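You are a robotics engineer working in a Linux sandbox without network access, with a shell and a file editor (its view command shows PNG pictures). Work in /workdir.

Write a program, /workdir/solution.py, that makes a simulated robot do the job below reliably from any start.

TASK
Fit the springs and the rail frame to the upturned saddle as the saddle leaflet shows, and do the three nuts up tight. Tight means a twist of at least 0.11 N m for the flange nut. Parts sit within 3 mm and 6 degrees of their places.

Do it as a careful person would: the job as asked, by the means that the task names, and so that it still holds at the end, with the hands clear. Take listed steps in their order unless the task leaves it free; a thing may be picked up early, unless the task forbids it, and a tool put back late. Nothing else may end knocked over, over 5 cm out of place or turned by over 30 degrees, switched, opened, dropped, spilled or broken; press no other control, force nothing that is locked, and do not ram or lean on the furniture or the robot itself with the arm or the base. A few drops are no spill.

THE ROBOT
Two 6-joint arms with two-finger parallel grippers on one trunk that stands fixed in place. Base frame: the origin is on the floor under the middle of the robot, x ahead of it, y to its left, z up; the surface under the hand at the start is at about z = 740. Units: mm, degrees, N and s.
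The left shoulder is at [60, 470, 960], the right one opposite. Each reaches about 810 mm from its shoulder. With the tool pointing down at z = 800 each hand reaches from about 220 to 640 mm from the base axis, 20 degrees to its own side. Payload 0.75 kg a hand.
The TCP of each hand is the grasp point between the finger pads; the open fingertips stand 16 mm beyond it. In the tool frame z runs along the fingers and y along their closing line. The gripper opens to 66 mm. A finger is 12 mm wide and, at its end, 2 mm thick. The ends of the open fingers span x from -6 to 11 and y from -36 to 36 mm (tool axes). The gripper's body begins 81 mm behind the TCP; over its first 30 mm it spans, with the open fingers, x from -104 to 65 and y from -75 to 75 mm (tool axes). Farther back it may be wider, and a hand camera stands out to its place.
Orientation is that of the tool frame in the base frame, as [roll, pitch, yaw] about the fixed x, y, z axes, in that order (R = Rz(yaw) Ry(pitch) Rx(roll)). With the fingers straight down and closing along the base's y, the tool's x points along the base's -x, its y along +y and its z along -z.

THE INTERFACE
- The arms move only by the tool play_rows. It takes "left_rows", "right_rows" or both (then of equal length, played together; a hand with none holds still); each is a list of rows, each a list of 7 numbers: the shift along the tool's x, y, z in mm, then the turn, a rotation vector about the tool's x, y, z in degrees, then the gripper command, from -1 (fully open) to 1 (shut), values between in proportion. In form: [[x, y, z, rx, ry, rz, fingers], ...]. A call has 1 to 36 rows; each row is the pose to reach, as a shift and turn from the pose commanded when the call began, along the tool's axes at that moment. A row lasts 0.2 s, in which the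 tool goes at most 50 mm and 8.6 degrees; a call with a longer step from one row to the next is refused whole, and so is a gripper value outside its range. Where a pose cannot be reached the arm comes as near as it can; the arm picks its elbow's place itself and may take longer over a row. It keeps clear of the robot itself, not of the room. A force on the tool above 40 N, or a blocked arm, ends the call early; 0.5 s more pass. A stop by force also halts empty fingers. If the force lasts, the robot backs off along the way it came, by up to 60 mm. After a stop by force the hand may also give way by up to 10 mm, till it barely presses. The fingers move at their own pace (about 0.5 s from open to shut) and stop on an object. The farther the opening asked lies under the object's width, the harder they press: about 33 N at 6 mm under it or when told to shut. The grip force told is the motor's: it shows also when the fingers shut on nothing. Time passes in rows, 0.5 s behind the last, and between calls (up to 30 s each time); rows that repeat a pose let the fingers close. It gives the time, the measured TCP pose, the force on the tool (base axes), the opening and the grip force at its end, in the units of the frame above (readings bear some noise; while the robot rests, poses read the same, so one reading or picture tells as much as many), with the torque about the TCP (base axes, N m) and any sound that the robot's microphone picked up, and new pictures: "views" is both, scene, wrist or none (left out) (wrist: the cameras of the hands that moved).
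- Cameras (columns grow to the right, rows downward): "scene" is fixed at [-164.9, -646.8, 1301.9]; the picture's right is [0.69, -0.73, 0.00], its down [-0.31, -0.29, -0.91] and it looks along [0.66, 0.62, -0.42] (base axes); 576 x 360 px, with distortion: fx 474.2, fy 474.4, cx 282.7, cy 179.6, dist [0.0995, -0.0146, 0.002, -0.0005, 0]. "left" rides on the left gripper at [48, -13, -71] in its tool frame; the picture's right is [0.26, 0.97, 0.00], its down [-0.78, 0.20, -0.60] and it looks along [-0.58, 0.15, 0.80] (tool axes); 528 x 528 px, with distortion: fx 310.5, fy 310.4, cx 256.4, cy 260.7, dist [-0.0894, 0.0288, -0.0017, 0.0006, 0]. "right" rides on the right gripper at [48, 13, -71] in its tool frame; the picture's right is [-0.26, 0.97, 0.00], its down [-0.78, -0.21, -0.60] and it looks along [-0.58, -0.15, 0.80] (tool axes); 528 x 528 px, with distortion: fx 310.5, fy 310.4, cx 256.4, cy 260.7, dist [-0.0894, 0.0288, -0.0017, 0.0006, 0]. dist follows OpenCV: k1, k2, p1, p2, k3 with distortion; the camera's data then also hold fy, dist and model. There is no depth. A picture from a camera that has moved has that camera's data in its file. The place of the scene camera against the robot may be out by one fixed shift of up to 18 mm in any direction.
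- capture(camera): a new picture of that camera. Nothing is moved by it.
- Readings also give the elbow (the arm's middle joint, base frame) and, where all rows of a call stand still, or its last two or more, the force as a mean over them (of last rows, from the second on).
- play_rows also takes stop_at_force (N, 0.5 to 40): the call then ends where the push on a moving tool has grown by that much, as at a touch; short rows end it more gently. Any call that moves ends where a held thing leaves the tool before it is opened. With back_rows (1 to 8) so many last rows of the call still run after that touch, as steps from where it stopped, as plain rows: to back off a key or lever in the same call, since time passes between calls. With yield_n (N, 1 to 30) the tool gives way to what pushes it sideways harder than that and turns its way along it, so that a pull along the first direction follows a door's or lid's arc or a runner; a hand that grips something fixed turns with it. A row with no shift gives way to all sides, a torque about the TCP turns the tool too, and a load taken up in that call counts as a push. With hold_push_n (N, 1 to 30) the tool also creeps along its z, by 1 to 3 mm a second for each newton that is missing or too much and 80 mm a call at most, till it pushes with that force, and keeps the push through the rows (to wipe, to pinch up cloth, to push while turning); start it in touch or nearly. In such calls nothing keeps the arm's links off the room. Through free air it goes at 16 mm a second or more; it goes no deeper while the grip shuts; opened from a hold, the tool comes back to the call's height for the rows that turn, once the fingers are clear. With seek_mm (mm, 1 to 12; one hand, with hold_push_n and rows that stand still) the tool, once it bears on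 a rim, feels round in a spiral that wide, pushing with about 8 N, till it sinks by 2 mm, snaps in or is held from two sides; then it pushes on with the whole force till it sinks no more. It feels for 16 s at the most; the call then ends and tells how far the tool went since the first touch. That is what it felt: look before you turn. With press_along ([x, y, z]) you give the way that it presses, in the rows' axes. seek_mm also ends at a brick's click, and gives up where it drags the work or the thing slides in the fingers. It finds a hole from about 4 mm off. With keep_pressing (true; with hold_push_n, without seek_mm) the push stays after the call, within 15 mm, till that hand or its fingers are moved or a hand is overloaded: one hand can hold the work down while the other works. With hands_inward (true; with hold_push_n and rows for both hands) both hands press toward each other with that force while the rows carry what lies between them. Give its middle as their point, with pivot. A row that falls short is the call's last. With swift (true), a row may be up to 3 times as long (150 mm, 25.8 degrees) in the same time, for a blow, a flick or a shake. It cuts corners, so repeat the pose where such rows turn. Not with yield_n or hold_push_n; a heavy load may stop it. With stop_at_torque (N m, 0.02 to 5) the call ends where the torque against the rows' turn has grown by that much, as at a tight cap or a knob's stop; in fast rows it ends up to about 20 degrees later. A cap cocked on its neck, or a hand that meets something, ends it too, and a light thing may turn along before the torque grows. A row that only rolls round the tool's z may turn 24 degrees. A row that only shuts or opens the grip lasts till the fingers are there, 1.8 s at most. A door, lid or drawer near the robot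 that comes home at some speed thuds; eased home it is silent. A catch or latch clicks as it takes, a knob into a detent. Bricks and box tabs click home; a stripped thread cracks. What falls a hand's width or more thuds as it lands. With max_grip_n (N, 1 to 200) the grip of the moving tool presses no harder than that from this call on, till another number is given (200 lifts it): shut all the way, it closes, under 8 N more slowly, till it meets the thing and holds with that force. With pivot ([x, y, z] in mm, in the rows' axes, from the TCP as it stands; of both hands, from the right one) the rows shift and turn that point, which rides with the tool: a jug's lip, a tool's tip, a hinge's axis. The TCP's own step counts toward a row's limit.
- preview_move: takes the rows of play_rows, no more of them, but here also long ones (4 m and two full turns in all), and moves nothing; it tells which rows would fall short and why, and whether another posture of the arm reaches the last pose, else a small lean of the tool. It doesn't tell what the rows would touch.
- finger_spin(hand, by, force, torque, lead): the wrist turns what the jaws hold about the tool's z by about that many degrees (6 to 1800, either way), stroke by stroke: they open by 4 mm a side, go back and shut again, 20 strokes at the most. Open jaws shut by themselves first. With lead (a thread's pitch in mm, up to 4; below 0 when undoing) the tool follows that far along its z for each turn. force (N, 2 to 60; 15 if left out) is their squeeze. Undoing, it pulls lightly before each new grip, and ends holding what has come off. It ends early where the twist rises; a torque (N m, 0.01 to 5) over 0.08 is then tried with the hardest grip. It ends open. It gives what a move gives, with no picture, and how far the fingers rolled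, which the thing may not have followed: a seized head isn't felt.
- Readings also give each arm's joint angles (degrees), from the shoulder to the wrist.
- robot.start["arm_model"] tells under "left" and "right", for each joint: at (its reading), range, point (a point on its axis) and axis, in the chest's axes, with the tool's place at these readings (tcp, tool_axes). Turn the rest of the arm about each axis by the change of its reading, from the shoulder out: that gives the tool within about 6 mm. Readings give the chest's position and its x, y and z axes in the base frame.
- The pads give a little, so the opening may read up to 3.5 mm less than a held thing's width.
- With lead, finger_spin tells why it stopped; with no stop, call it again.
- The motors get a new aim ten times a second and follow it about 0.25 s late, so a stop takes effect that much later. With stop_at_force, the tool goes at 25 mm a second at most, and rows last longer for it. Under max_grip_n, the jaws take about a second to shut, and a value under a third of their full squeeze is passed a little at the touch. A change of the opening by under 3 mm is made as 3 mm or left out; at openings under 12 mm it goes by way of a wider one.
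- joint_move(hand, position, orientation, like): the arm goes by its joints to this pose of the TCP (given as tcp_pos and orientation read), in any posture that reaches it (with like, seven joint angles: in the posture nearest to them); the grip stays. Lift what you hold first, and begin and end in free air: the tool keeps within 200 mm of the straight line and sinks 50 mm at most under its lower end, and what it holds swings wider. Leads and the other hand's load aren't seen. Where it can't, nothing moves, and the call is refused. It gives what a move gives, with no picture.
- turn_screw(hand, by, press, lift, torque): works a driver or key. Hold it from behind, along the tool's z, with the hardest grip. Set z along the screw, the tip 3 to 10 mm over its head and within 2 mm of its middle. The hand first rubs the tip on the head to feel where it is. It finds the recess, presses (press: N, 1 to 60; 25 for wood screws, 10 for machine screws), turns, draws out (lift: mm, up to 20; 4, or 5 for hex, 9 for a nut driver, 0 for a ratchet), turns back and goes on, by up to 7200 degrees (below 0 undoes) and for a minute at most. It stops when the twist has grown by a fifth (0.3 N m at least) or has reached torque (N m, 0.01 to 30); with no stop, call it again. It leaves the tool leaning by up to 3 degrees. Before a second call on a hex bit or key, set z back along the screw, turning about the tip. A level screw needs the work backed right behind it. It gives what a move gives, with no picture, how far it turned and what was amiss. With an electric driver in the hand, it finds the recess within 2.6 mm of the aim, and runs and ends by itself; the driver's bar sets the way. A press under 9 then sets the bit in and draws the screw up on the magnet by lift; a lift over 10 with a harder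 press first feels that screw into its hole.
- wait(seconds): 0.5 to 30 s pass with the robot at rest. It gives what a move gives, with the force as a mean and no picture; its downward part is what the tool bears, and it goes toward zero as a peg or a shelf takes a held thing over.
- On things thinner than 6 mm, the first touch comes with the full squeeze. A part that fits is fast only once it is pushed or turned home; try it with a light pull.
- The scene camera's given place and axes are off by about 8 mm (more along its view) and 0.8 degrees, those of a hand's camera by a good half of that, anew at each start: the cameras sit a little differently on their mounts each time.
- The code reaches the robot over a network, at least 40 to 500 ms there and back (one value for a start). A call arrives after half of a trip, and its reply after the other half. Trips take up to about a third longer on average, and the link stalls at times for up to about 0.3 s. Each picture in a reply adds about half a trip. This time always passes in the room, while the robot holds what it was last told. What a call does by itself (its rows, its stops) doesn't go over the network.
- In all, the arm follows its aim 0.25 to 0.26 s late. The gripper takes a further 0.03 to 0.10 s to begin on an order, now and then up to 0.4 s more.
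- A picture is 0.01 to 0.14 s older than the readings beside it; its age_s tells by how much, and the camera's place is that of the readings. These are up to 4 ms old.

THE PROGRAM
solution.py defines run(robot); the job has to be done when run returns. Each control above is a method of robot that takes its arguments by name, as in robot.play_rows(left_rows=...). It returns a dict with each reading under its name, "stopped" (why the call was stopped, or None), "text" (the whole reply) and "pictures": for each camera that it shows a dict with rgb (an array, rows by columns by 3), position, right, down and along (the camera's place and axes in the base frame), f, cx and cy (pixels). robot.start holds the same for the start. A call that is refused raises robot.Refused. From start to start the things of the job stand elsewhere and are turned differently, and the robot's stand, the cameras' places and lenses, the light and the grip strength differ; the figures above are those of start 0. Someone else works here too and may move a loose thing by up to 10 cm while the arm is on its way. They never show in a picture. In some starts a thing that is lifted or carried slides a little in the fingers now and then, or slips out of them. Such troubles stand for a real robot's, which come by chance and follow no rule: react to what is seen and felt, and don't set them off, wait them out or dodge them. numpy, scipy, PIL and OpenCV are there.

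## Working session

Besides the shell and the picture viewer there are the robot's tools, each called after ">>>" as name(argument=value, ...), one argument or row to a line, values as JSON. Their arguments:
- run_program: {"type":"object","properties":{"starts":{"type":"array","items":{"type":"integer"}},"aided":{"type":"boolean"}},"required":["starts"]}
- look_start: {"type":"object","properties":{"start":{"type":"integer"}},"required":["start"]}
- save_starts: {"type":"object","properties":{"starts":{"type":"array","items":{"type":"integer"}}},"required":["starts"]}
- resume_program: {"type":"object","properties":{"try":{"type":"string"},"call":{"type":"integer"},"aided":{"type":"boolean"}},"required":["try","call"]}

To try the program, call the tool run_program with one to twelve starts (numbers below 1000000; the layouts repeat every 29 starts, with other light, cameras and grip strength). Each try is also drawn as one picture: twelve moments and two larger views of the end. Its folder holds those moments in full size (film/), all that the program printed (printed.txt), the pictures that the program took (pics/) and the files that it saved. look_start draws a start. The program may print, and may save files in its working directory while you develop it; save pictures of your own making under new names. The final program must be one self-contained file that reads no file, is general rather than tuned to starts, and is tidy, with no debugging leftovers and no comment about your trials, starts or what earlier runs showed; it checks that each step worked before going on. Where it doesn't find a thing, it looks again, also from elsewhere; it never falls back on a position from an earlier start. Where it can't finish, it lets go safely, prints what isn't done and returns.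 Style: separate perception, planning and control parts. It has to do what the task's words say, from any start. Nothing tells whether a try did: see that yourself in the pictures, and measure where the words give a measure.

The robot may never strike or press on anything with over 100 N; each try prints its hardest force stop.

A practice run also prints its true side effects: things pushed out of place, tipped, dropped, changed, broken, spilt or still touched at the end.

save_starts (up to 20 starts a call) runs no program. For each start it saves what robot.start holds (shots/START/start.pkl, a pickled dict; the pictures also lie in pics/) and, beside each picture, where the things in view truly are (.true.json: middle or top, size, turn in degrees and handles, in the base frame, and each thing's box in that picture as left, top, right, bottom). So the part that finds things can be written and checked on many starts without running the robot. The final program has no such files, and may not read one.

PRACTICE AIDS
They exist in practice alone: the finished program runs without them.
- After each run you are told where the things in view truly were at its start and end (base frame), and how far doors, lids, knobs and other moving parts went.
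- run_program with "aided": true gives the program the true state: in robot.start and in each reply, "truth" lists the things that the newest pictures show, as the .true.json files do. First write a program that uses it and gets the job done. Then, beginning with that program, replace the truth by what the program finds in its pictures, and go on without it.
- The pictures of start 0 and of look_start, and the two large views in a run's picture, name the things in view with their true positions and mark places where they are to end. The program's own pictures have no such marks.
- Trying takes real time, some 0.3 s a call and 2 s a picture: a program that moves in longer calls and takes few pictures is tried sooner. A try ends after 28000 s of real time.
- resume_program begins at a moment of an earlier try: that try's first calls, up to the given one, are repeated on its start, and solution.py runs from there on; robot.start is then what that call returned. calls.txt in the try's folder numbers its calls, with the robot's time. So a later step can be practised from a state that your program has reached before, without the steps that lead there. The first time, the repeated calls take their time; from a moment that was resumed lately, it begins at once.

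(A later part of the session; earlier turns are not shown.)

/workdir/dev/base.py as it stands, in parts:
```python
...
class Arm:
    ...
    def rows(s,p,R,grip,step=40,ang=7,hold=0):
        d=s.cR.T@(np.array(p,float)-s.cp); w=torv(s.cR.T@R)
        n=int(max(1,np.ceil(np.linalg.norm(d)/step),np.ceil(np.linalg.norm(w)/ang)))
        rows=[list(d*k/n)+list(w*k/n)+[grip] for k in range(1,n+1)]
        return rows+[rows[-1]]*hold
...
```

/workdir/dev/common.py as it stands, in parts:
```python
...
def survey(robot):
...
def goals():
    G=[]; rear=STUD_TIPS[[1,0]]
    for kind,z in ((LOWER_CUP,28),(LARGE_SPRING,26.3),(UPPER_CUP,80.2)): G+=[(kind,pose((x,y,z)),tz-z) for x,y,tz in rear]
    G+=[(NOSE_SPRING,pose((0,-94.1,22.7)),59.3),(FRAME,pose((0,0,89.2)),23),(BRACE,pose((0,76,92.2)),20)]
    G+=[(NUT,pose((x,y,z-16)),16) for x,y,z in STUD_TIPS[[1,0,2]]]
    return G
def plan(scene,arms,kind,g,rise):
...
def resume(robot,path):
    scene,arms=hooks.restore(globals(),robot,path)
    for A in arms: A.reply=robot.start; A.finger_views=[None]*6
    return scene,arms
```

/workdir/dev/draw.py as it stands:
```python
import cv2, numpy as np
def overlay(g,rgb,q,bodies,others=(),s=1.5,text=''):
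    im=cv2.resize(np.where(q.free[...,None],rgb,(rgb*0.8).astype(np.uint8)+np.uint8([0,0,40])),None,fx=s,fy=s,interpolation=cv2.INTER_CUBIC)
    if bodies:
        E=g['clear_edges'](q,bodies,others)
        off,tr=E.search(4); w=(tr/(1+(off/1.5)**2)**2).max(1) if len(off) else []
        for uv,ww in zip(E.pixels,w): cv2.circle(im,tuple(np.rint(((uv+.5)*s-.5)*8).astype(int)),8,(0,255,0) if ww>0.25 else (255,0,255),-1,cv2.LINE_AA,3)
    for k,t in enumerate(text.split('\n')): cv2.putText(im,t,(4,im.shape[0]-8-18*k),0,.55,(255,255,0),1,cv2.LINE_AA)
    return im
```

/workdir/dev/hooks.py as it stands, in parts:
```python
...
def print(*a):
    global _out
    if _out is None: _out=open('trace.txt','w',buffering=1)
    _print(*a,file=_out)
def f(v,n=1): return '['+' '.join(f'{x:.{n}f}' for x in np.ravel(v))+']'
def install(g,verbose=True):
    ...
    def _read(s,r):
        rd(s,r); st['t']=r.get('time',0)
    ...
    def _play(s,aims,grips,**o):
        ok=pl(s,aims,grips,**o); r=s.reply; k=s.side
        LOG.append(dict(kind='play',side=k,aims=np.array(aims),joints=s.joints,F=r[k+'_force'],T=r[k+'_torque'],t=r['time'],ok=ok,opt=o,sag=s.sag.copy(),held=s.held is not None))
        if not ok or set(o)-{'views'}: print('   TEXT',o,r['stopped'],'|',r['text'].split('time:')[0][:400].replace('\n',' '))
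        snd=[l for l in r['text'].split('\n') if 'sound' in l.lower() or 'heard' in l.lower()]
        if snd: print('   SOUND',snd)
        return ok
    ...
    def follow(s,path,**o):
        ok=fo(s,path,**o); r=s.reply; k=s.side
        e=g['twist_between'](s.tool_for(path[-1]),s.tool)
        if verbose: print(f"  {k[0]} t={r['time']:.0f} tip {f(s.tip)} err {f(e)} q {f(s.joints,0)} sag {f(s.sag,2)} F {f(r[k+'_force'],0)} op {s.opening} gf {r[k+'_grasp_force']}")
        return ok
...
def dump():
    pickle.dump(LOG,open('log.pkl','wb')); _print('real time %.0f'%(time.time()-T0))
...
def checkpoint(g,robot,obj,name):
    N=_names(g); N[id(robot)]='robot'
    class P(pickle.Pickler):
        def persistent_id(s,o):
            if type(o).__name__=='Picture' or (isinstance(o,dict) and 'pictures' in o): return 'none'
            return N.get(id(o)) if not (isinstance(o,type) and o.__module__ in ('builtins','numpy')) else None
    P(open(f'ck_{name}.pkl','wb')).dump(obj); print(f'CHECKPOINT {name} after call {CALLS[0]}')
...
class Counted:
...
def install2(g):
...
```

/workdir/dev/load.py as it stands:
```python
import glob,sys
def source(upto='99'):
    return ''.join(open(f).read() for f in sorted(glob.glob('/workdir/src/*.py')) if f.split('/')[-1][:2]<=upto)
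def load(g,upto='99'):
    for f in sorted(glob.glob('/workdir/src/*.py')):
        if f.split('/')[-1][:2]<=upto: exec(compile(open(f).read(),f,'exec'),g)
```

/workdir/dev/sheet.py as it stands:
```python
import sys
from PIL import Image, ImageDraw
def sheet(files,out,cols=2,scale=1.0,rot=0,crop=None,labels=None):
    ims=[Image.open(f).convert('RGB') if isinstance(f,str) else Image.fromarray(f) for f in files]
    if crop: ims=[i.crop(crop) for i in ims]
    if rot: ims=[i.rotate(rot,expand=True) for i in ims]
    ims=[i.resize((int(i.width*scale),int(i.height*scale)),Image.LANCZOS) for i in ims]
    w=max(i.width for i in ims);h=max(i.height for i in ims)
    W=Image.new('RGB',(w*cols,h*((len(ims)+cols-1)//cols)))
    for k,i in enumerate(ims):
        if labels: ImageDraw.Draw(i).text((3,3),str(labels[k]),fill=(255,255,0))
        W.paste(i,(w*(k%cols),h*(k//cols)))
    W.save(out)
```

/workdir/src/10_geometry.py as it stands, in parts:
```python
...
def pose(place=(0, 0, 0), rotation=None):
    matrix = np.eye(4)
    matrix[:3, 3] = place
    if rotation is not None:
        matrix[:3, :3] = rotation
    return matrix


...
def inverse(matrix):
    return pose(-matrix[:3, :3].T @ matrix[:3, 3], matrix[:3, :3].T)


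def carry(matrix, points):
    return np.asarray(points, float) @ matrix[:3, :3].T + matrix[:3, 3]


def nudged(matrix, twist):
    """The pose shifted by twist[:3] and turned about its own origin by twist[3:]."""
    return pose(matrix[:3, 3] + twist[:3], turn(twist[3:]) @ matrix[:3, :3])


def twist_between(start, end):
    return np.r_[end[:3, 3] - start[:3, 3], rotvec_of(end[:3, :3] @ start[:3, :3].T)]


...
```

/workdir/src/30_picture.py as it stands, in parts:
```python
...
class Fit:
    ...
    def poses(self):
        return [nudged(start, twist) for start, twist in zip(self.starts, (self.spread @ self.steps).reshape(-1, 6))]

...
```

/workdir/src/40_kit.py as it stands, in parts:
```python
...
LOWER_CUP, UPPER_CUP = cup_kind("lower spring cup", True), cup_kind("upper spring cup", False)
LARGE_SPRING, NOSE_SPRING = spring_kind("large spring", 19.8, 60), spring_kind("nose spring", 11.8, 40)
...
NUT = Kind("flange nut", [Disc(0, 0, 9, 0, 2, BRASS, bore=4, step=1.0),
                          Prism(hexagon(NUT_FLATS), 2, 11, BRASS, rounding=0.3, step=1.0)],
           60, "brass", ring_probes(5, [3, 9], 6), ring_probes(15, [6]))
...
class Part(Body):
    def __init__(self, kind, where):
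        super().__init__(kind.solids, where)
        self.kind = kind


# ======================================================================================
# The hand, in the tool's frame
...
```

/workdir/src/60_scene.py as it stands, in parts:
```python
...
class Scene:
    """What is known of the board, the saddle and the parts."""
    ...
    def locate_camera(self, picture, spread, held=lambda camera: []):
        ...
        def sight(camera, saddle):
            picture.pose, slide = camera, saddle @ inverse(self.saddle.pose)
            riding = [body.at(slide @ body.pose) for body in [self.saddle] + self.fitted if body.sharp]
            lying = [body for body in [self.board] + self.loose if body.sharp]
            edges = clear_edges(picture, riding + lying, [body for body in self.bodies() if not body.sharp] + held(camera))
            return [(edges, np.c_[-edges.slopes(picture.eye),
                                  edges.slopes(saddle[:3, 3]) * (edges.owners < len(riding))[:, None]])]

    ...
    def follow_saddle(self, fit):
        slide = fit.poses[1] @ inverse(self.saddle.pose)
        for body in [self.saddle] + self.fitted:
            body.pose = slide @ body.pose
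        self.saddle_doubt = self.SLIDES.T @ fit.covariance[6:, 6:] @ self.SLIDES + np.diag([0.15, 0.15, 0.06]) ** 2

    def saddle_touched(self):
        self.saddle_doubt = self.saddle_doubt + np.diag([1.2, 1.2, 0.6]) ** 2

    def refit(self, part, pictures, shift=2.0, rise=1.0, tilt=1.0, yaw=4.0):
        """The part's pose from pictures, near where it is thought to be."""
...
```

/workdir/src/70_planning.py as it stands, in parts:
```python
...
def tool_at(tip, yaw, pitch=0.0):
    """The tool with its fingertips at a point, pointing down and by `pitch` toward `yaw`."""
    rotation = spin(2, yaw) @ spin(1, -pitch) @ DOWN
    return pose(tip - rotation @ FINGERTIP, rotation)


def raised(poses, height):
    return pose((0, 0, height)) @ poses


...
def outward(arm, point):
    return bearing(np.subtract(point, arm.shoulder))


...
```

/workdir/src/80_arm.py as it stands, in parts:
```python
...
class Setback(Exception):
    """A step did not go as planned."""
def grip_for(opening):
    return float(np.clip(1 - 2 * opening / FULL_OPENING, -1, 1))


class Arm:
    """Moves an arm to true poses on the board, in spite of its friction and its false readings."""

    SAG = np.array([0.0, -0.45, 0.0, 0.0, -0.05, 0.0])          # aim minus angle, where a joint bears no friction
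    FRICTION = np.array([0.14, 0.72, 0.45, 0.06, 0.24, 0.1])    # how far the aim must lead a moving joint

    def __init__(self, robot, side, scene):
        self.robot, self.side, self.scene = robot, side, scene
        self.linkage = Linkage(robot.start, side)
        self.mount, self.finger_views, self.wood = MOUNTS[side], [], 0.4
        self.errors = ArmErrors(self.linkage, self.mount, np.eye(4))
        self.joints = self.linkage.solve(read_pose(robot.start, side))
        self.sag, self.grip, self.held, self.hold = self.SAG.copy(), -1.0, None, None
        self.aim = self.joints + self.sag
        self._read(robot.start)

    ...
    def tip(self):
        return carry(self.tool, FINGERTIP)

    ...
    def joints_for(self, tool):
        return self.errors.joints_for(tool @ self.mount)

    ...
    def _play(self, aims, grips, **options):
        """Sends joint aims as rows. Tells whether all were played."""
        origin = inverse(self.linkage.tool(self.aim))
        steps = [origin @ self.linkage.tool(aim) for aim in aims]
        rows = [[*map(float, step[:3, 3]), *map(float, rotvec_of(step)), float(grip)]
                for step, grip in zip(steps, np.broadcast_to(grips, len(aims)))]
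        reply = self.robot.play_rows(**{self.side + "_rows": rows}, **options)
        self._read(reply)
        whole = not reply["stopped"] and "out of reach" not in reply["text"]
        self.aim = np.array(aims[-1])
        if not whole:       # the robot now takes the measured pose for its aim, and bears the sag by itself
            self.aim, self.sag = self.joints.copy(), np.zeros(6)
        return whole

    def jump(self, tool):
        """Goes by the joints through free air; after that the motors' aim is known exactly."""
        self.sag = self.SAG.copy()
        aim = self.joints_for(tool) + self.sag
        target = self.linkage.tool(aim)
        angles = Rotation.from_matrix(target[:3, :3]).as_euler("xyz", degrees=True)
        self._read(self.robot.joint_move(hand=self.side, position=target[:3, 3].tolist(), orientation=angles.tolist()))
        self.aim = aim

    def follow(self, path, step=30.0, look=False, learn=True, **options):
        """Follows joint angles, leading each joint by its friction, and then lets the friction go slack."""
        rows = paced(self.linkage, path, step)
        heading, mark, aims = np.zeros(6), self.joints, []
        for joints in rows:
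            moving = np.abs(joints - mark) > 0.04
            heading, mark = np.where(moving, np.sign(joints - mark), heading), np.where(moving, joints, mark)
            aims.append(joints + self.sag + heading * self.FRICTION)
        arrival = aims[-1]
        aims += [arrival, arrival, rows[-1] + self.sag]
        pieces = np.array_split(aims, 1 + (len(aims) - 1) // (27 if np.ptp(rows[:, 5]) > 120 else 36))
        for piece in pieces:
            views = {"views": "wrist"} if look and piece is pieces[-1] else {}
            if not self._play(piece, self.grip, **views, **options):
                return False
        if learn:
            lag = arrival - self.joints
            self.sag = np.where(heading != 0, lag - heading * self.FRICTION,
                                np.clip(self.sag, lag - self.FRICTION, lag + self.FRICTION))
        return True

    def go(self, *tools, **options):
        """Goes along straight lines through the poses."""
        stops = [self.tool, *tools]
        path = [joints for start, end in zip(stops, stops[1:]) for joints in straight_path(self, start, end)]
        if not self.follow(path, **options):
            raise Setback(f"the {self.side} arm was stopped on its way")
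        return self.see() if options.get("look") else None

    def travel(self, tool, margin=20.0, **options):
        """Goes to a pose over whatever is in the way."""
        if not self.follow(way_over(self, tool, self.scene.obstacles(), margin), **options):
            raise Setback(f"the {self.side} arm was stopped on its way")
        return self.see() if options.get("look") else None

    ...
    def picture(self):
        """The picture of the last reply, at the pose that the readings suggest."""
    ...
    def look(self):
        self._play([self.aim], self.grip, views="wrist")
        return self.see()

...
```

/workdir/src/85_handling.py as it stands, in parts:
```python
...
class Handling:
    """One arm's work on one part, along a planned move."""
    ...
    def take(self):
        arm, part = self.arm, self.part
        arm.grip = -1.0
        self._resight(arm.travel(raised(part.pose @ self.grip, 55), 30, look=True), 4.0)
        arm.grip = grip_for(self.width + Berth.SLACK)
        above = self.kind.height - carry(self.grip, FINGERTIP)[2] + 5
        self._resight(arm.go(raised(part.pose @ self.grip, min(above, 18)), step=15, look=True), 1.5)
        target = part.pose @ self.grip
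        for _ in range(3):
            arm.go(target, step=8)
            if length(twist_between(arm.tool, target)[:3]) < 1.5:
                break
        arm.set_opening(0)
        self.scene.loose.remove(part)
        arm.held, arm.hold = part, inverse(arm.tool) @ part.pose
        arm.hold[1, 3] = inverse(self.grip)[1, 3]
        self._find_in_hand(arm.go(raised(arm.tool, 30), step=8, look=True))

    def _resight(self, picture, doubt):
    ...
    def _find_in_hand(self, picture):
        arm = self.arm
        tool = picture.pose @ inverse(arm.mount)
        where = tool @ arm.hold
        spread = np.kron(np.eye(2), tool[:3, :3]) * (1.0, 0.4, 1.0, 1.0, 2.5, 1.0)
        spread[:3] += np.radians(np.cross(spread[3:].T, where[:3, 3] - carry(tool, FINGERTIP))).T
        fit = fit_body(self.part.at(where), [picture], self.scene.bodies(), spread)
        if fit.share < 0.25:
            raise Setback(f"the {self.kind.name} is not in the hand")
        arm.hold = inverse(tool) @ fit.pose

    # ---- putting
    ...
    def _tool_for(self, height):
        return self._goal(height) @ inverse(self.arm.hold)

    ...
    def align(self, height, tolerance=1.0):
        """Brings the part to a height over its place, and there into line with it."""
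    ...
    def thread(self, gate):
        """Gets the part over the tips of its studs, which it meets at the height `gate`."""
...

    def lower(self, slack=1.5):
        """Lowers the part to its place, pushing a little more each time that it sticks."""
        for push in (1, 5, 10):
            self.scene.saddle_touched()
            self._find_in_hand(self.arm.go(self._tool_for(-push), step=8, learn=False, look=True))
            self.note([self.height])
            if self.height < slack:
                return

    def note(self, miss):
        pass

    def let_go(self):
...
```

View /workdir/tmp/a.png

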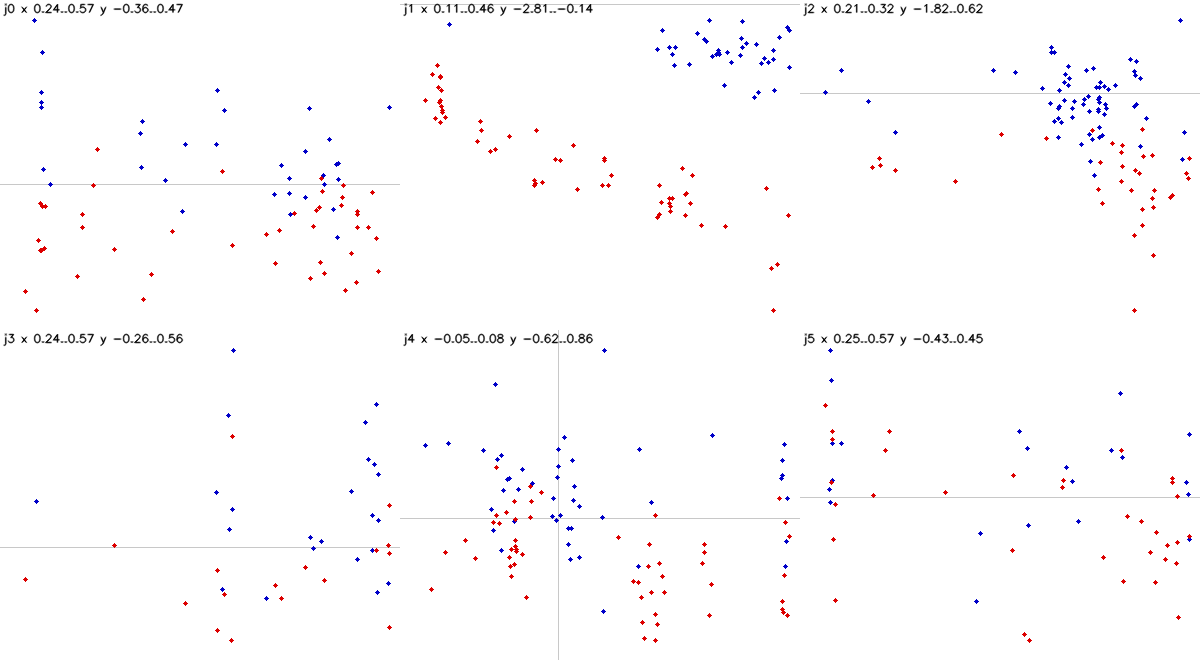

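```bash
cd /workdir && python3 - <<'E'
import re
def sub(path,a,b,n=1):
    s=open(path).read(); assert s.count(a)>=1,(path,a); open(path,'w').write(s.replace(a,b) if n==0 else s.replace(a,b,n))
p='src/60_scene.py'
sub(p,'''            picture.pose, slide = camera, saddle @ inverse(self.saddle.pose)
            riding = [body.at(slide @ body.pose) for body in [self.saddle] + self.fitted if body.sharp]
''','''            picture.pose = camera
            riding = [self.saddle.at(saddle)] + [part.at(saddle @ part.place) for part in self.fitted if part.sharp]
''')
sub(p,'''        slide = fit.poses[1] @ inverse(self.saddle.pose)
        for body in [self.saddle] + self.fitted:
            body.pose = slide @ body.pose
''','''        self.saddle.pose = fit.poses[1]
        for part in self.fitted:
            part.pose = self.saddle.pose @ part.place
''')
sub(p,'''    def saddle_touched(self):''','''    def add_fitted(self, part, place):
        part.place, part.pose = place, self.saddle.pose @ place
        self.fitted.append(part)

    def saddle_touched(self):''')
sub('src/40_kit.py','''        self.kind = kind


# ====''','''        self.kind, self.place = kind, None      # place: its pose in the saddle's frame, once it is fitted


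# ====''')
p='src/80_arm.py'
sub(p,'''    SAG = np.array([0.0, -0.45, 0.0, 0.0, -0.05, 0.0])          # aim minus angle, where a joint bears no friction
    FRICTION = np.array([0.14, 0.72, 0.45, 0.06, 0.24, 0.1])    # how far the aim must lead a moving joint

''','')
sub(p,'''class Arm:''','''class Lag:
    """How far each joint stays behind its aim: by its sag, and by its friction while it moves."""

    SCATTER, DRIFT = 0.2, 0.05

    def __init__(self):
        self.bias, self.doubt = np.zeros(6), np.full(6, 0.15) ** 2

    def sag(self, joints):
        upper, hand = np.cos(np.radians([joints[1], joints[1] + joints[2] + joints[4]]))
        return self.bias + (0, -0.4 - 1.1 * upper, -0.37, 0, -0.33 * hand, 0)

    @staticmethod
    def friction(joints):
        return np.array([0.1, 0.4 + 0.5 * np.cos(np.radians(joints[1])), 0.33, 0.09, 0.17, 0.07])

    def learn(self, aim, joints, heading):
        surprise, friction = aim - joints - self.sag(joints), self.friction(joints)
        surprise -= np.where(heading != 0, heading * friction, np.clip(surprise, -friction - 0.2, friction + 0.2))
        gain = self.doubt / (self.doubt + self.SCATTER ** 2)
        self.bias = self.bias + gain * surprise
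        self.doubt = np.where(heading != 0, 1 - gain, 1) * self.doubt + self.DRIFT ** 2

    def taken_over(self, joints):
        """After a stop the robot takes the measured pose for its aim, and bears the sag by itself."""
        self.bias, self.doubt = self.bias - self.sag(joints), self.friction(joints) ** 2 + 0.1 ** 2


class Arm:''')
sub(p,'''        self.sag, self.grip, self.held, self.hold = self.SAG.copy(), -1.0, None, None
        self.aim = self.joints + self.sag
''','''        self.lag, self.grip, self.held, self.hold = Lag(), -1.0, None, None
        self.aim = self.joints + self.lag.sag(self.joints)
''')
sub(p,'''        if not whole:       # the robot now takes the measured pose for its aim, and bears the sag by itself
            self.aim, self.sag = self.joints.copy(), np.zeros(6)
''','''        if not whole:
            self.aim = self.joints.copy()
            self.lag.taken_over(self.joints)
''')
sub(p,'''        self.sag = self.SAG.copy()
        aim = self.joints_for(tool) + self.sag
''','''        self.lag, aim = Lag(), self.joints_for(tool)
        aim = aim + self.lag.sag(aim)
''')
sub(p,'''            aims.append(joints + self.sag + heading * self.FRICTION)
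        arrival = aims[-1]
        aims += [arrival, arrival, rows[-1] + self.sag]
''','''            aims.append(joints + self.lag.sag(joints) + heading * self.lag.friction(joints))
        arrival = aims[-1]
        aims += [arrival, arrival, rows[-1] + self.lag.sag(rows[-1])]
''')
sub(p,'''            lag = arrival - self.joints
            self.sag = np.where(heading != 0, lag - heading * self.FRICTION,
                                np.clip(self.sag, lag - self.FRICTION, lag + self.FRICTION))
''','''            self.lag.learn(arrival, self.joints, heading)
''')
sub('dev/hooks.py',"sag=s.sag.copy()","sag=s.lag.bias.copy()")
sub('dev/hooks.py',"sag {f(s.sag,2)}","bias {f(s.lag.bias,1)}")
p='src/85_handling.py'
sub(p,'''        arm.hold[1, 3] = inverse(self.grip)[1, 3]
''','''        arm.hold[1, 3] = inverse(self.grip)[1, 3]
        self.first_hold = arm.hold
''')
sub(p,'''        where = tool @ arm.hold
        spread = np.kron''','''        if abs(arm.opening - self.width + 1.5) > 4:
            raise Setback(f"the {self.kind.name} is not in the hand")
        where = tool @ nudged(arm.hold, 0.5 * twist_between(arm.hold, self.first_hold))
        spread = np.kron''')
sub(p,'''        if fit.share < 0.25:
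            raise Setback(f"the {self.kind.name} is not in the hand")
        arm.hold = inverse(tool) @ fit.pose
''','''        if fit.share > self.kind.least_share:
            arm.hold = inverse(tool) @ fit.pose
''')
sub(p,'''    def lower(self, slack=1.5):''','''    def lower(self, slack=4.0):''')
sub(p,"for push in (1, 5, 10):","for push in (0, 5):")
E
cat > solution.py <<'E'
import sys; sys.path.insert(0,'/workdir/dev')
import load; load.load(globals(),'89')
import hooks; from hooks import f, print
hooks.install(globals()); hooks.install2(globals()); exec(open('/workdir/dev/common.py').read())
def run(robot):
    try: main(hooks.Counted(robot))
    finally: hooks.dump()
def main(robot):
    scene,arms=survey(robot)
    hooks.checkpoint(globals(),robot,(scene,arms),'survey')
    for k,(kind,g,gate) in enumerate(goals()[:9]):
        m,p=plan(scene,arms,kind,g,gate); H=Handling(m,p); A=m.arm
        if not np.isfinite(m.cost): print('NO MOVE'); return
        H.take()
        A.travel(H._tool_for(gate+18),12)
        if kind is LARGE_SPRING: H.align(gate+5,4); H.align(12,1.2)
        elif kind is NOSE_SPRING: H.align(gate+5,2); H.align(14,1.2)
        else: H.thread(gate)
        H.lower()
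        H.let_go()
        scene.add_fitted(p,raised(g,-4.8) if kind is LOWER_CUP else inverse(scene.saddle.pose)@m.goal if kind is NUT else g); scene.saddle_touched()
        q=A.go(raised(A.tool,35),step=10,look=True); ft=scene.refit(p,[q],1.5,2,2,1)
        print('RESULT',kind.name,f(twist_between(scene.saddle.pose@g,ft.pose)))
        A.go(raised(A.tool,max(125-A.tip[2],5)))
        hooks.checkpoint(globals(),robot,(scene,arms),f'done{k}')
E
```

```text
(no output)
```

>>> run_program(
  starts=[9,0],
)

```text
start 9: the program ran to its end; ended at 384 s after 150 calls; force stops 0; side effects: none; picture: runs/013_start9/film.png
truly, at the start (base frame, mm): spring cup middle [385.0, 100.0, 761.0], turned -90.0 degrees; spring cup middle [385.0, 240.0, 757.0], turned -90.0 degrees; large coil spring middle [304.0, -136.0, 770.0], turned 164.0 degrees; spring cup middle [460.0, 100.0, 761.0], turned -90.0 degrees; spring cup middle [460.0, 240.0, 757.0], turned -90.0 degrees; large coil spring middle [309.0, 207.0, 770.0], turned 24.0 degrees; small nose spring middle [308.0, 37.0, 760.0], turned 124.0 degrees; rail frame middle [440.0, -341.0, 782.0], turned -90.0 degrees; cross brace middle [550.0, 195.0, 760.0], turned -90.0 degrees; flange nut middle [555.0, -267.0, 762.0], turned -90.0 degrees; flange nut middle [555.0, -329.0, 762.0], turned -90.0 degrees; flange nut middle [555.0, -391.0, 762.0], turned -90.0 degrees; saddle top middle [455.0, -85.0, 805.0], turned -90.0 degrees; saddle board middle [480.0, -90.0, 764.0], turned -90.0 degrees
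truly, at the end (base frame, mm): spring cup middle [514.0, -11.0, 776.0], turned -90.0 degrees; spring cup middle [394.0, -10.0, 833.0], turned -135.0 degrees; large coil spring middle [515.0, -10.0, 805.0], turned 178.0 degrees; spring cup middle [395.0, -10.0, 776.0], turned -76.0 degrees; spring cup middle [514.0, -10.0, 833.0], turned -150.0 degrees; large coil spring middle [395.0, -11.0, 805.0], turned -6.0 degrees; small nose spring middle [454.0, -180.0, 792.0], turned 97.0 degrees; rail frame middle [454.0, -96.0, 837.0], turned -90.0 degrees; cross brace middle [454.0, -10.0, 844.0], turned 0.0 degrees; flange nut middle [555.0, -267.0, 762.0], turned -90.0 degrees; flange nut middle [555.0, -329.0, 762.0], turned -90.0 degrees; flange nut middle [555.0, -391.0, 762.0], turned -90.0 degrees; saddle top middle [454.0, -86.0, 805.0], turned -90.0 degrees; saddle board middle [480.0, -90.0, 764.0], turned -90.0 degrees; orange t-shirt middle [787.0, -35.0, 766.0], its own corners (two of the hem, then the upper outer ends) [[764.0, 20.0, 746.0], [811.0, -5.0, 742.0], [753.0, -44.0, 741.0], [933.0, -33.0, 747.0]], the middle of its top edge [825.0, -74.0, 742.0], 20% lying open; folded orange t-shirt middle [775.0, 192.0, 771.0], turned -89.0 degrees
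real time 492

start 0: the program ran to its end; ended at 391 s after 156 calls; force stops 0; side effects: none; picture: runs/013_start0/film.png
truly, at the start (base frame, mm): spring cup middle [385.0, 200.0, 761.0], turned -90.0 degrees; spring cup middle [385.0, 340.0, 757.0], turned -90.0 degrees; large coil spring middle [301.0, 238.0, 770.0], turned 24.0 degrees; spring cup middle [460.0, 200.0, 761.0], turned -90.0 degrees; spring cup middle [460.0, 340.0, 757.0], turned -90.0 degrees; large coil spring middle [596.0, 147.0, 779.0], turned -131.0 degrees; small nose spring middle [609.0, -37.0, 769.0], turned -138.0 degrees; rail frame middle [400.0, -257.0, 764.0], turned 131.0 degrees; cross brace middle [550.0, 295.0, 760.0], turned -90.0 degrees; flange nut middle [555.0, -167.0, 762.0], turned -90.0 degrees; flange nut middle [555.0, -229.0, 762.0], turned -90.0 degrees; flange nut middle [555.0, -291.0, 762.0], turned -90.0 degrees; saddle top middle [455.0, 15.0, 805.0], turned -90.0 degrees; saddle board middle [480.0, 10.0, 764.0], turned -90.0 degrees
truly, at the end (base frame, mm): spring cup middle [394.0, 90.0, 776.0], turned -90.0 degrees; spring cup middle [395.0, 90.0, 833.0], turned -119.0 degrees; large coil spring middle [394.0, 91.0, 805.0], turned 25.0 degrees; spring cup middle [515.0, 91.0, 776.0], turned -58.0 degrees; spring cup middle [515.0, 91.0, 833.0], turned -135.0 degrees; large coil spring middle [515.0, 91.0, 805.0], turned -145.0 degrees; rail frame middle [455.0, 4.0, 837.0], turned -90.0 degrees; cross brace middle [455.0, 91.0, 844.0], turned 0.0 degrees; flange nut middle [555.0, -167.0, 762.0], turned -90.0 degrees; flange nut middle [555.0, -229.0, 762.0], turned -90.0 degrees; flange nut middle [555.0, -291.0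, 762.0], turned -90.0 degrees; saddle top middle [455.0, 15.0, 805.0], turned -90.0 degrees; saddle board middle [480.0, 10.0, 764.0], turned -90.0 degrees; orange t-shirt middle [787.0, 65.0, 766.0], its own corners (two of the hem, then the upper outer ends) [[764.0, 120.0, 746.0], [811.0, 95.0, 742.0], [753.0, 56.0, 741.0], [933.0, 67.0, 747.0]], the middle of its top edge [825.0, 26.0, 742.0], 20% lying open; folded orange t-shirt middle [775.0, 292.0, 771.0], turned -89.0 degrees; cage nut middle [590.0, -515.0, 761.0], turned -90.0 degrees
real time 486
```

View /workdir/runs/013_start9/film.png

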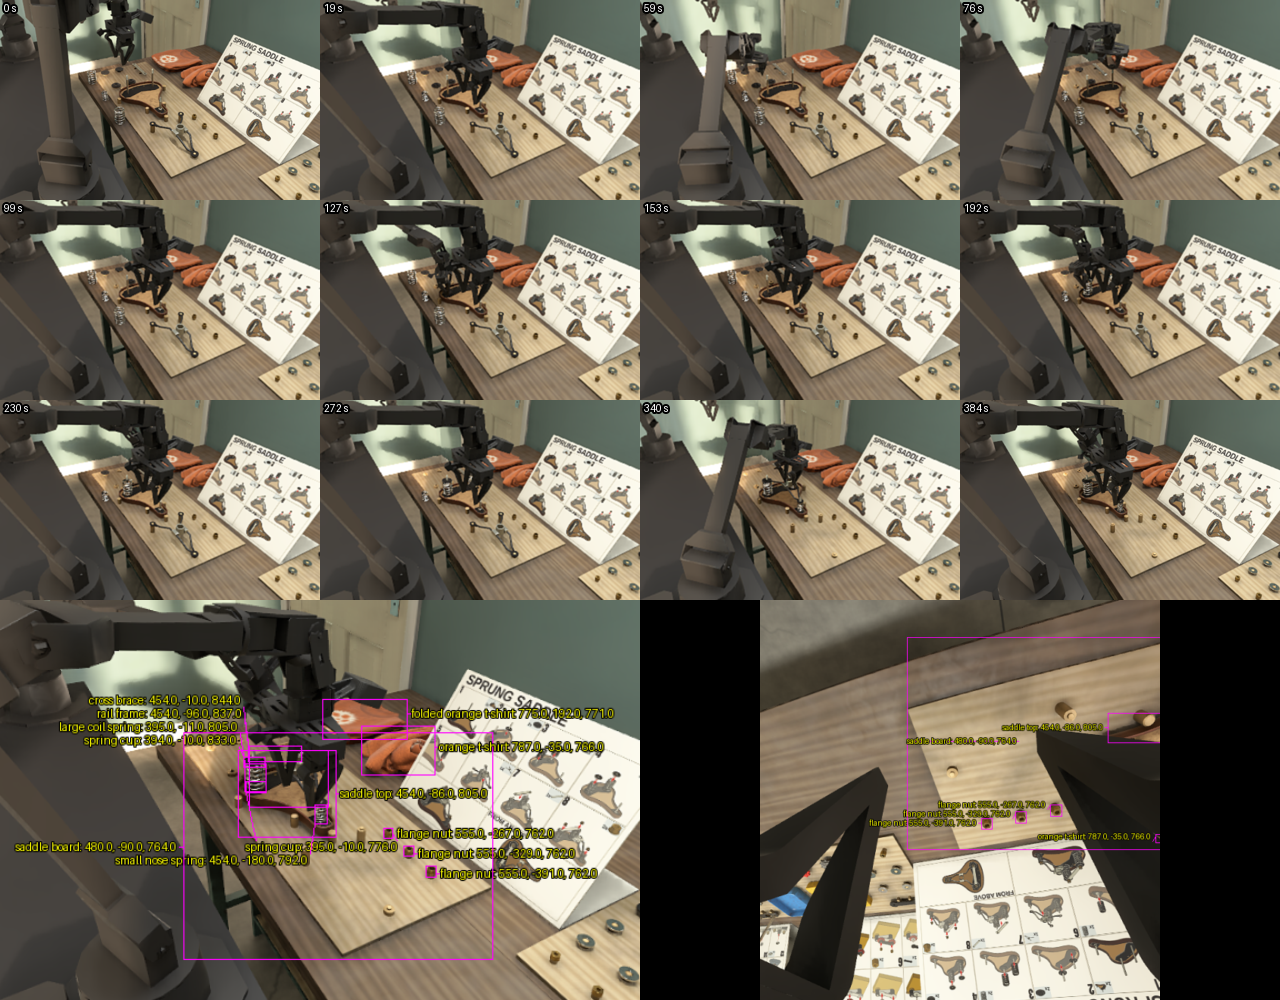

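```bash
cd /workdir && for s in 9 0; do grep -E "PLAN|MISS|RESULT|TEXT|SOUND|CHECK" runs/013_start$s/trace.txt | cut -c1-170; done
```

```text
CHECKPOINT survey after call 15
PLAN lower spring cup right cost 4.5 pitch 25 yaw 45->45 from [-95.0 189.7 8.0]
    MISS [0.32 -1.11 -0.95 -0.24 0.15 0.03] hold [-0.8 -0.2 1.3 -0.2 -0.9 -0.0]
    MISS [0.54 -0.76 -0.74 -0.28 0.09 0.05] hold [-0.8 -0.2 1.4 -0.3 -0.9 0.0]
    MISS [-6.29] hold [-0.7 -0.2 1.4 -0.1 -0.8 -0.1]
    MISS [3.22] hold [-0.3 -0.0 0.6 0.0 -0.9 -0.1]
RESULT lower spring cup [-0.0 -0.6 -3.6 -0.0 -1.7 0.0]
CHECKPOINT done0 after call 31
PLAN lower spring cup left cost 2.0 pitch 10 yaw -45->-30 from [-19.8 189.8 8.0]
    MISS [1.51 -0.81 -1.16 0.04 -0.22 0.23] hold [0.3 0.2 1.1 0.4 -0.2 -0.1]
    MISS [0.83 0.16 -1.44 0.33 0.04 0.31] hold [0.3 0.1 1.0 0.4 -0.2 -0.1]
    MISS [-8.30] hold [0.4 0.2 0.9 0.4 -0.2 -0.1]
    MISS [1.56] hold [0.4 0.2 0.9 0.4 -0.2 -0.1]
RESULT lower spring cup [0.2 -0.3 -5.5 0.4 -0.5 0.0]
CHECKPOINT done1 after call 47
PLAN large spring left cost 1.8 pitch 30 yaw -75->-60 from [-176.1 -46.2 -9.0]
    MISS [1.03 -0.79 2.95 -0.71 -0.55 -0.10] hold [0.7 0.1 -0.3 0.1 1.9 -0.3]
    MISS [-0.40 -0.02 -0.63 0.38 0.16 -0.03] hold [0.1 0.0 0.3 0.3 1.4 -0.4]
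    MISS [1.45] hold [-0.6 -0.4 -0.0 0.7 0.5 -0.6]
RESULT large spring [1.4 0.5 -0.8 1.6 -0.1 0.0]
CHECKPOINT done2 after call 60
PLAN large spring left cost 0.6 pitch 10 yaw -30->-60 from [-171.1 296.2 -9.0]
    MISS [0.02 -0.76 1.93 0.27 0.35 0.30] hold [0.4 0.3 -0.2 -0.3 -0.6 -0.1]
    MISS [0.41 0.80 -0.61 -0.05 0.35 -0.29] hold [-0.0 0.7 -0.2 -0.6 -0.9 0.0]
    MISS [-0.42] hold [-0.3 0.9 -0.4 -0.8 -1.3 0.1]
RESULT large spring [0.6 -1.1 -0.1 0.4 -0.1 0.0]
CHECKPOINT done3 after call 74
PLAN upper spring cup left cost 2.4 pitch 30 yaw 15->-45 from [-20.0 330.0 4.0]
    MISS [0.88 -0.52 1.78 -0.06 0.01 -0.02] hold [-0.1 0.2 -0.1 -0.1 0.7 0.5]
    MISS [-1.41 0.36 1.13 0.20 0.56 -0.04] hold [-0.2 0.2 -0.0 -0.0 0.7 0.4]
    MISS [-0.38 -0.59 2.61 -0.16 0.41 -0.09] hold [-0.2 0.2 -0.0 -0.2 0.8 0.5]
    MISS [-8.45] hold [-0.1 0.2 -0.3 -0.4 0.7 0.6]
    MISS [1.20] hold [0.0 0.2 -0.4 -0.2 1.1 0.5]
RESULT upper spring cup [-0.6 0.3 -0.3 -1.5 -2.2 -0.0]
CHECKPOINT done4 after call 89
PLAN upper spring cup left cost 0.4 pitch 10 yaw -15->-60 from [-95.2 330.0 4.0]
    MISS [0.47 0.82 -1.05 0.03 0.33 0.15] hold [-0.2 0.2 0.1 -0.2 1.3 0.3]
    MISS [-7.82] hold [-0.1 0.1 0.0 -0.3 1.6 0.3]
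    MISS [1.77] hold [-0.4 -0.0 0.4 -0.7 1.4 0.4]
RESULT upper spring cup [0.3 -0.6 -0.7 1.4 0.6 -0.0]
CHECKPOINT done5 after call 102
PLAN nose spring right cost 0.0 pitch 5 yaw 60->30 from [-171.6 126.4 -9.0]
    MISS [-0.90 -2.01 -0.56 -0.71 1.00 -0.20] hold [-0.4 0.3 0.5 -0.4 -1.8 0.1]
    MISS [-0.70 0.28 -0.41 -0.46 1.57 -0.26] hold [-1.0 0.2 0.6 -0.3 -2.7 0.1]
    MISS [1.24 0.65 0.33 -0.05 0.04 -0.28] hold [-1.3 0.2 0.7 -0.4 -3.0 0.1]
    MISS [-0.05 -0.41 0.03 -0.19 0.11 -0.29] hold [-1.2 0.3 0.6 -0.5 -2.8 0.1]
    MISS [2.45] hold [-1.8 0.0 0.5 -0.1 -4.7 0.1]
RESULT nose spring [1.2 -0.3 0.5 -0.6 -2.2 -0.0]
CHECKPOINT done6 after call 119
PLAN rail frame right cost 0.1 pitch 0 yaw 20->20 from [-39.9 -241.1 35.5]
    MISS [0.93 1.58 2.62 0.47 -0.29 -0.23] hold [-0.0 0.0 1.5 0.2 1.0 -0.7]
    MISS [0.07 0.24 4.13 0.11 0.02 -0.15] hold [-0.1 -0.0 1.5 0.2 1.0 -0.7]
    MISS [0.54 0.31 2.51 0.12 -0.22 -0.16] hold [-0.1 -0.0 1.5 0.2 1.0 -0.7]
    MISS [-10.11] hold [0.0 0.0 1.3 0.1 1.0 -0.7]
    MISS [1.05] hold [0.0 0.0 1.4 0.2 1.0 -0.7]
RESULT rail frame [-0.1 0.0 0.5 -0.2 0.5 0.0]
CHECKPOINT done7 after call 134
PLAN cross brace left cost 2.5 pitch 25 yaw -90->-0 from [70.8 285.9 9.0]
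    MISS [0.91 0.93 0.69 0.33 -1.14 -0.43] hold [1.6 -0.2 2.2 -0.3 1.2 -0.3]
    MISS [-0.07 -0.43 0.18 0.01 -0.40 0.06] hold [1.8 -0.1 2.4 -0.1 0.8 -0.1]
    MISS [-9.53] hold [1.6 -0.1 2.5 -0.1 0.7 -0.1]
    MISS [2.12] hold [1.7 -0.2 2.3 -0.0 1.3 -0.1]
RESULT cross brace [-0.1 0.5 0.7 -0.9 -0.1 -0.0]
CHECKPOINT done8 after call 150
CHECKPOINT survey after call 15
PLAN lower spring cup left cost 2.0 pitch 15 yaw -15->15 from [-19.7 190.0 8.0]
    MISS [0.66 -0.91 -1.38 -0.03 -0.23 -0.08] hold [-0.3 0.1 1.3 0.3 -0.1 0.1]
    MISS [0.42 0.26 -2.48 0.21 -0.10 -0.08] hold [-0.3 0.1 1.2 0.2 -0.1 0.1]
    MISS [-9.86] hold [-0.1 0.1 1.0 0.2 -0.0 0.2]
    MISS [0.11] hold [-0.1 0.1 1.0 0.2 -0.0 0.2]
RESULT lower spring cup [-0.4 -1.0 -2.9 -0.6 -1.3 0.0]
CHECKPOINT done0 after call 29
PLAN lower spring cup left cost 1.5 pitch 0 yaw -30->-30 from [-95.1 189.9 8.0]
    MISS [0.30 -1.61 -0.03 0.12 0.13 0.28] hold [-0.2 0.1 1.3 0.2 -0.1 -0.1]
    MISS [-0.87 -0.42 -1.01 0.26 0.34 0.34] hold [-0.2 0.1 1.2 0.1 -0.1 -0.1]
    MISS [-8.50] hold [-0.2 0.1 1.2 0.2 -0.1 -0.1]
    MISS [0.92] hold [-0.2 0.1 1.2 0.2 -0.1 -0.1]
RESULT lower spring cup [-0.0 -0.6 -4.9 -0.7 0.3 0.0]
CHECKPOINT done1 after call 44
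PLAN large spring left cost 0.6 pitch 15 yaw -30->-45 from [116.5 138.0 0.0]
    MISS [0.00 -1.74 0.54 -0.56 -0.97 0.12] hold [-0.3 0.4 -0.3 -0.0 1.2 -0.0]
    MISS [-0.62 -0.62 0.39 0.16 0.45 0.06] hold [-0.8 0.5 -0.4 -0.2 0.7 0.1]
    MISS [0.40] hold [-0.7 0.6 -0.2 -0.2 0.8 0.0]
RESULT large spring [2.3 -0.1 -1.2 1.2 -0.9 -0.0]
CHECKPOINT done2 after call 57
PLAN large spring left cost 0.0 pitch 0 yaw -45->-45 from [-179.0 227.6 -9.0]
    MISS [-0.27 0.34 0.60 0.17 0.22 0.05] hold [1.2 -0.1 0.9 0.3 0.4 -0.1]
    MISS [-0.50 0.67 -0.35 0.40 0.81 -0.14] hold [-0.1 0.1 1.0 0.1 -0.8 -0.1]
    MISS [1.51] hold [-1.2 0.3 1.1 -0.1 -1.8 -0.1]
RESULT large spring [0.1 0.0 0.1 -0.7 -0.7 0.0]
CHECKPOINT done3 after call 70
PLAN upper spring cup left cost 0.4 pitch 10 yaw 0->-45 from [-19.9 330.0 4.0]
    MISS [-1.38 -2.40 1.23 0.21 0.71 -0.42] hold [-0.7 0.1 0.3 0.1 0.2 0.1]
    MISS [-0.24 -0.33 0.59 1.00 0.28 -0.55] hold [-0.8 0.1 0.4 0.3 0.1 0.1]
    MISS [-2.12] hold [-0.8 0.1 0.5 0.4 0.4 0.0]
   TEXT {'hold_push_n': 4, 'seek_mm': 3, 'press_along': [0.2113038447306222, 0.02230842491177913, 0.9771658095635625], 'views': 'wrist'} stopped in row 3 (left hand): it 
    MISS [-32.71] hold [-0.1 -0.1 0.2 -0.0 -1.4 0.1]
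    MISS [0.21] hold [0.0 -0.1 0.1 -0.2 -1.9 0.2]
RESULT upper spring cup [0.6 -0.5 -0.9 0.6 0.7 -0.0]
CHECKPOINT done4 after call 85
PLAN upper spring cup left cost 0.0 pitch 0 yaw -15->-45 from [-95.4 329.8 4.0]
    MISS [-0.90 -0.17 1.13 -0.66 -0.30 -0.20] hold [1.2 0.2 1.2 -0.1 1.2 -0.0]
    MISS [-1.47] hold [1.2 0.2 1.4 0.2 2.0 -0.0]
   TEXT {'hold_push_n': 4, 'seek_mm': 3, 'press_along': [0.06319977119257263, 0.02577872008492145, 0.9976679039199314], 'views': 'wrist'} stopped in row 3 (left hand): it
    MISS [-33.35] hold [1.3 0.2 1.2 0.2 2.9 -0.0]
    MISS [-1.15] hold [1.5 0.1 1.0 0.1 3.2 -0.0]
RESULT upper spring cup [0.6 -0.6 -1.6 0.4 -0.4 0.0]
CHECKPOINT done5 after call 101
PLAN nose spring right cost 3.4 pitch 35 yaw 45->76 from [129.6 -46.9 0.0]
    MISS [0.69 1.59 0.09 1.99 -0.37 -0.25] hold [0.4 0.1 -1.1 -0.2 3.2 0.1]
    MISS [0.34 -1.56 -1.70 -0.52 0.43 -0.17] hold [-0.3 -0.1 -1.1 -0.0 2.7 0.0]
    MISS [-1.79 -0.64 -1.53 -0.75 0.92 0.20] hold [-0.6 -0.1 -1.0 0.1 2.1 -0.0]
    MISS [0.18 0.60 -0.33 -0.60 0.33 0.21] hold [-0.7 -0.1 -1.1 -0.0 1.9 0.0]
    MISS [1.53] hold [-0.7 0.1 -0.8 -0.1 1.9 0.0]
RESULT nose spring [0.7 1.2 1.3 0.6 -0.3 -0.0]
CHECKPOINT done6 after call 118
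PLAN rail frame right cost 2.4 pitch 20 yaw -68->71 from [-73.4 -274.7 15.4]
    MISS [1.08 1.47 3.80 0.20 -0.01 -0.36] hold [0.2 -0.1 0.4 -0.0 -0.3 -0.1]
    MISS [-0.62 0.72 0.11 0.07 0.03 -0.15] hold [0.2 -0.0 0.3 -0.2 -0.3 -0.1]
    MISS [-0.25 -0.24 0.20 -0.23 -0.04 -0.13] hold [0.2 -0.0 0.4 -0.2 -0.3 -0.2]
    MISS [-9.81] hold [0.2 -0.1 0.3 -0.2 -0.4 -0.1]
    MISS [1.42] hold [0.2 0.0 0.3 -0.2 0.0 -0.2]
RESULT rail frame [-0.2 0.1 1.2 -0.3 0.0 -0.1]
CHECKPOINT done7 after call 137
PLAN cross brace left cost 0.6 pitch 0 yaw -90->1 from [70.8 285.8 9.0]
    MISS [-0.84 -1.65 -1.14 -0.02 0.30 -0.27] hold [0.7 0.2 -1.2 0.3 -0.0 -0.2]
    MISS [-1.74 -0.64 -2.65 0.28 0.48 -0.24] hold [0.8 0.2 -1.2 0.4 0.1 -0.3]
    MISS [-1.64 -0.62 -2.74 0.34 0.55 -0.20] hold [0.9 0.2 -1.2 0.4 0.0 -0.3]
    MISS [-7.55] hold [0.7 0.1 -1.5 0.5 -4.0 -0.4]
    MISS [2.31] hold [0.5 0.2 -1.5 0.5 -3.7 -0.5]
RESULT cross brace [0.7 0.1 0.6 -0.5 -0.6 -0.2]
CHECKPOINT done8 after call 156
```

```bash
cd /workdir && cp solution.py old/sol_013.py && cat > dev/t_reach.py <<'E'
import sys; sys.path.insert(0,'/workdir/dev')
from off import *
class R: pass
seen=set()
for k in range(29):
    r=R(); r.start=pickle.load(open(f'/workdir/shots/{k}/start.pkl','rb'))
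    B=[np.array(t['centre']) for fn in glob.glob(f'/workdir/shots/{k}/pics/*.true.json') for t in json.load(open(fn))['things'] if t['name']=='saddle board'][0]; B[2]=749
    if tuple(B) in seen: continue
    seen.add(tuple(B)); sc=Scene(); out=[]
    arms=[Arm(r,s,sc) for s in ('left','right')]
    for A in arms: A.errors.base=pose(-B)
    for name,P in (('near',carry(SADDLE_ON_BOARD,STUD_TIPS[0])),('far',carry(SADDLE_ON_BOARD,STUD_TIPS[1])),('nose',carry(SADDLE_ON_BOARD,STUD_TIPS[2])),('n1',(75,-177,11)),('n3',(75,-301,11))):
        t=name+':'
        for A in arms:
            P=np.array(P,float); ps=[p for p in range(0,70) if A.joints_for(tool_at(P+(0,0,5),outward(A,P),p))[2]>20]
            t+=f' {ps[0] if ps else -1:2d}'
        out.append(t)
    print(k,B[:2],' | '.join(out), arms[0].linkage.links if k==0 else '')
E
python3 dev/t_reach.py
cat > solution.py <<'E'
import sys; sys.path.insert(0,'/workdir/dev')
import load; load.load(globals(),'89')
import hooks; from hooks import f, print
hooks.install(globals()); hooks.install2(globals()); exec(open('/workdir/dev/common.py').read())
def run(robot):
    try: main(hooks.Counted(robot))
    finally: hooks.dump()
def main(robot):
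    scene,arms=resume(robot,'/workdir/runs/013_start9/ck_done8.pkl')
    kind,g,gate=goals()[11]
    m,p=plan(scene,arms,kind,g,gate); H=Handling(m,p); A=m.arm
    H.take()
    A.travel(H._tool_for(gate+18),12)
    H.align(gate+4,0.7)
    hooks.checkpoint(globals(),robot,(scene,arms,H),'aligned')
    for h in (-1,-4,-7):
        H._find_in_hand(A.go(H._tool_for(gate+h),step=3,learn=False,look=True)); H.note([H.height-gate])
    hooks.checkpoint(globals(),robot,(scene,arms,H),'on')
    for k in range(4):
        r=robot.finger_spin(hand=A.side,by=360,lead=1.25); A._read(r); print('SPIN',r['stopped'],r['text'])
        A.aim=A.joints.copy(); A.lag.taken_over(A.joints); A.grip=grip_for(A.opening); A.held=None
        A.look(); print(f(A.tip),f(A.joints))
E
```

```text
0 [480.  10.] near:  0 20 | far:  4 39 | nose: 25  0 | n1: -1  0 | n3: -1  0 (0.0, 305.82118958633333, 299.97031519802084, 0.0, 199.82422275590122, 0.0)
1 [480. -90.] near:  2  0 | far: 22 18 | nose: 51  0 | n1: -1  0 | n3: -1  0 
3 [480.  60.] near:  0 31 | far:  0 52 | nose: 14  2 | n1: 56  5 | n3: -1  0 
5 [530.  60.] near:  0 39 | far:  7 67 | nose: 23 11 | n1: -1 16 | n3: -1  0 
7 [530.  10.] near:  0 27 | far: 14 50 | nose: 34  2 | n1: -1  9 | n3: -1  0 
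10 [430. -40.] near:  0  2 | far:  3 19 | nose: 29  0 | n1: -1  0 | n3: -1  0 
14 [ 430. -140.] near:  6  0 | far: 24  0 | nose: 60  0 | n1: -1  0 | n3: -1  0 
21 [ 480. -140.] near: 13  0 | far: 32  9 | nose: -1  0 | n1: -1  0 | n3: -1  0 
23 [430. -90.] near:  0  0 | far: 13  9 | nose: 42  0 | n1: -1  0 | n3: -1  0 
```

>>> resume_program(
  try="013_start9",
  call=150,
)

```text
start 9: the program ran to its end; ended at 530 s after 20 calls; force stops 0; side effects: sd nut is still touched; picture: runs/014_start9/film.png
truly, at the start (base frame, mm): spring cup middle [385.0, 100.0, 761.0], turned -90.0 degrees; spring cup middle [385.0, 240.0, 757.0], turned -90.0 degrees; large coil spring middle [304.0, -136.0, 770.0], turned 164.0 degrees; spring cup middle [460.0, 100.0, 761.0], turned -90.0 degrees; spring cup middle [460.0, 240.0, 757.0], turned -90.0 degrees; large coil spring middle [309.0, 207.0, 770.0], turned 24.0 degrees; small nose spring middle [308.0, 37.0, 760.0], turned 124.0 degrees; rail frame middle [440.0, -341.0, 782.0], turned -90.0 degrees; cross brace middle [550.0, 195.0, 760.0], turned -90.0 degrees; flange nut middle [555.0, -267.0, 762.0], turned -90.0 degrees; flange nut middle [555.0, -329.0, 762.0], turned -90.0 degrees; flange nut middle [555.0, -391.0, 762.0], turned -90.0 degrees; saddle top middle [455.0, -85.0, 805.0], turned -90.0 degrees; saddle board middle [480.0, -90.0, 764.0], turned -90.0 degrees
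truly, at the end (base frame, mm): spring cup middle [514.0, -11.0, 776.0], turned -90.0 degrees; spring cup middle [394.0, -10.0, 833.0], turned -135.0 degrees; large coil spring middle [514.0, -10.0, 805.0], turned 178.0 degrees; spring cup middle [394.0, -10.0, 776.0], turned -76.0 degrees; spring cup middle [514.0, -10.0, 833.0], turned -150.0 degrees; large coil spring middle [395.0, -11.0, 805.0], turned -6.0 degrees; small nose spring middle [453.0, -180.0, 792.0], turned 97.0 degrees; rail frame middle [454.0, -96.0, 837.0], turned -90.0 degrees; cross brace middle [454.0, -10.0, 844.0], turned 0.0 degrees; flange nut middle [555.0, -267.0, 762.0], turned -90.0 degrees; flange nut middle [453.0, -180.0, 828.0], turned 150.0 degrees; flange nut middle [555.0, -391.0, 762.0], turned -90.0 degrees; saddle board middle [480.0, -90.0, 764.0], turned -90.0 degrees; saddle top middle [454.0, -85.0, 805.0], turned -90.0 degrees; saddle leaflet middle [750.0, -365.0, 873.0], turned -90.0 degrees; orange t-shirt middle [787.0, -35.0, 766.0], its own corners (two of the hem, then the upper outer ends) [[764.0, 20.0, 746.0], [811.0, -5.0, 742.0], [753.0, -44.0, 741.0], [933.0, -33.0, 747.0]], the middle of its top edge [825.0, -74.0, 742.0], 20% lying open
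real time 692
```

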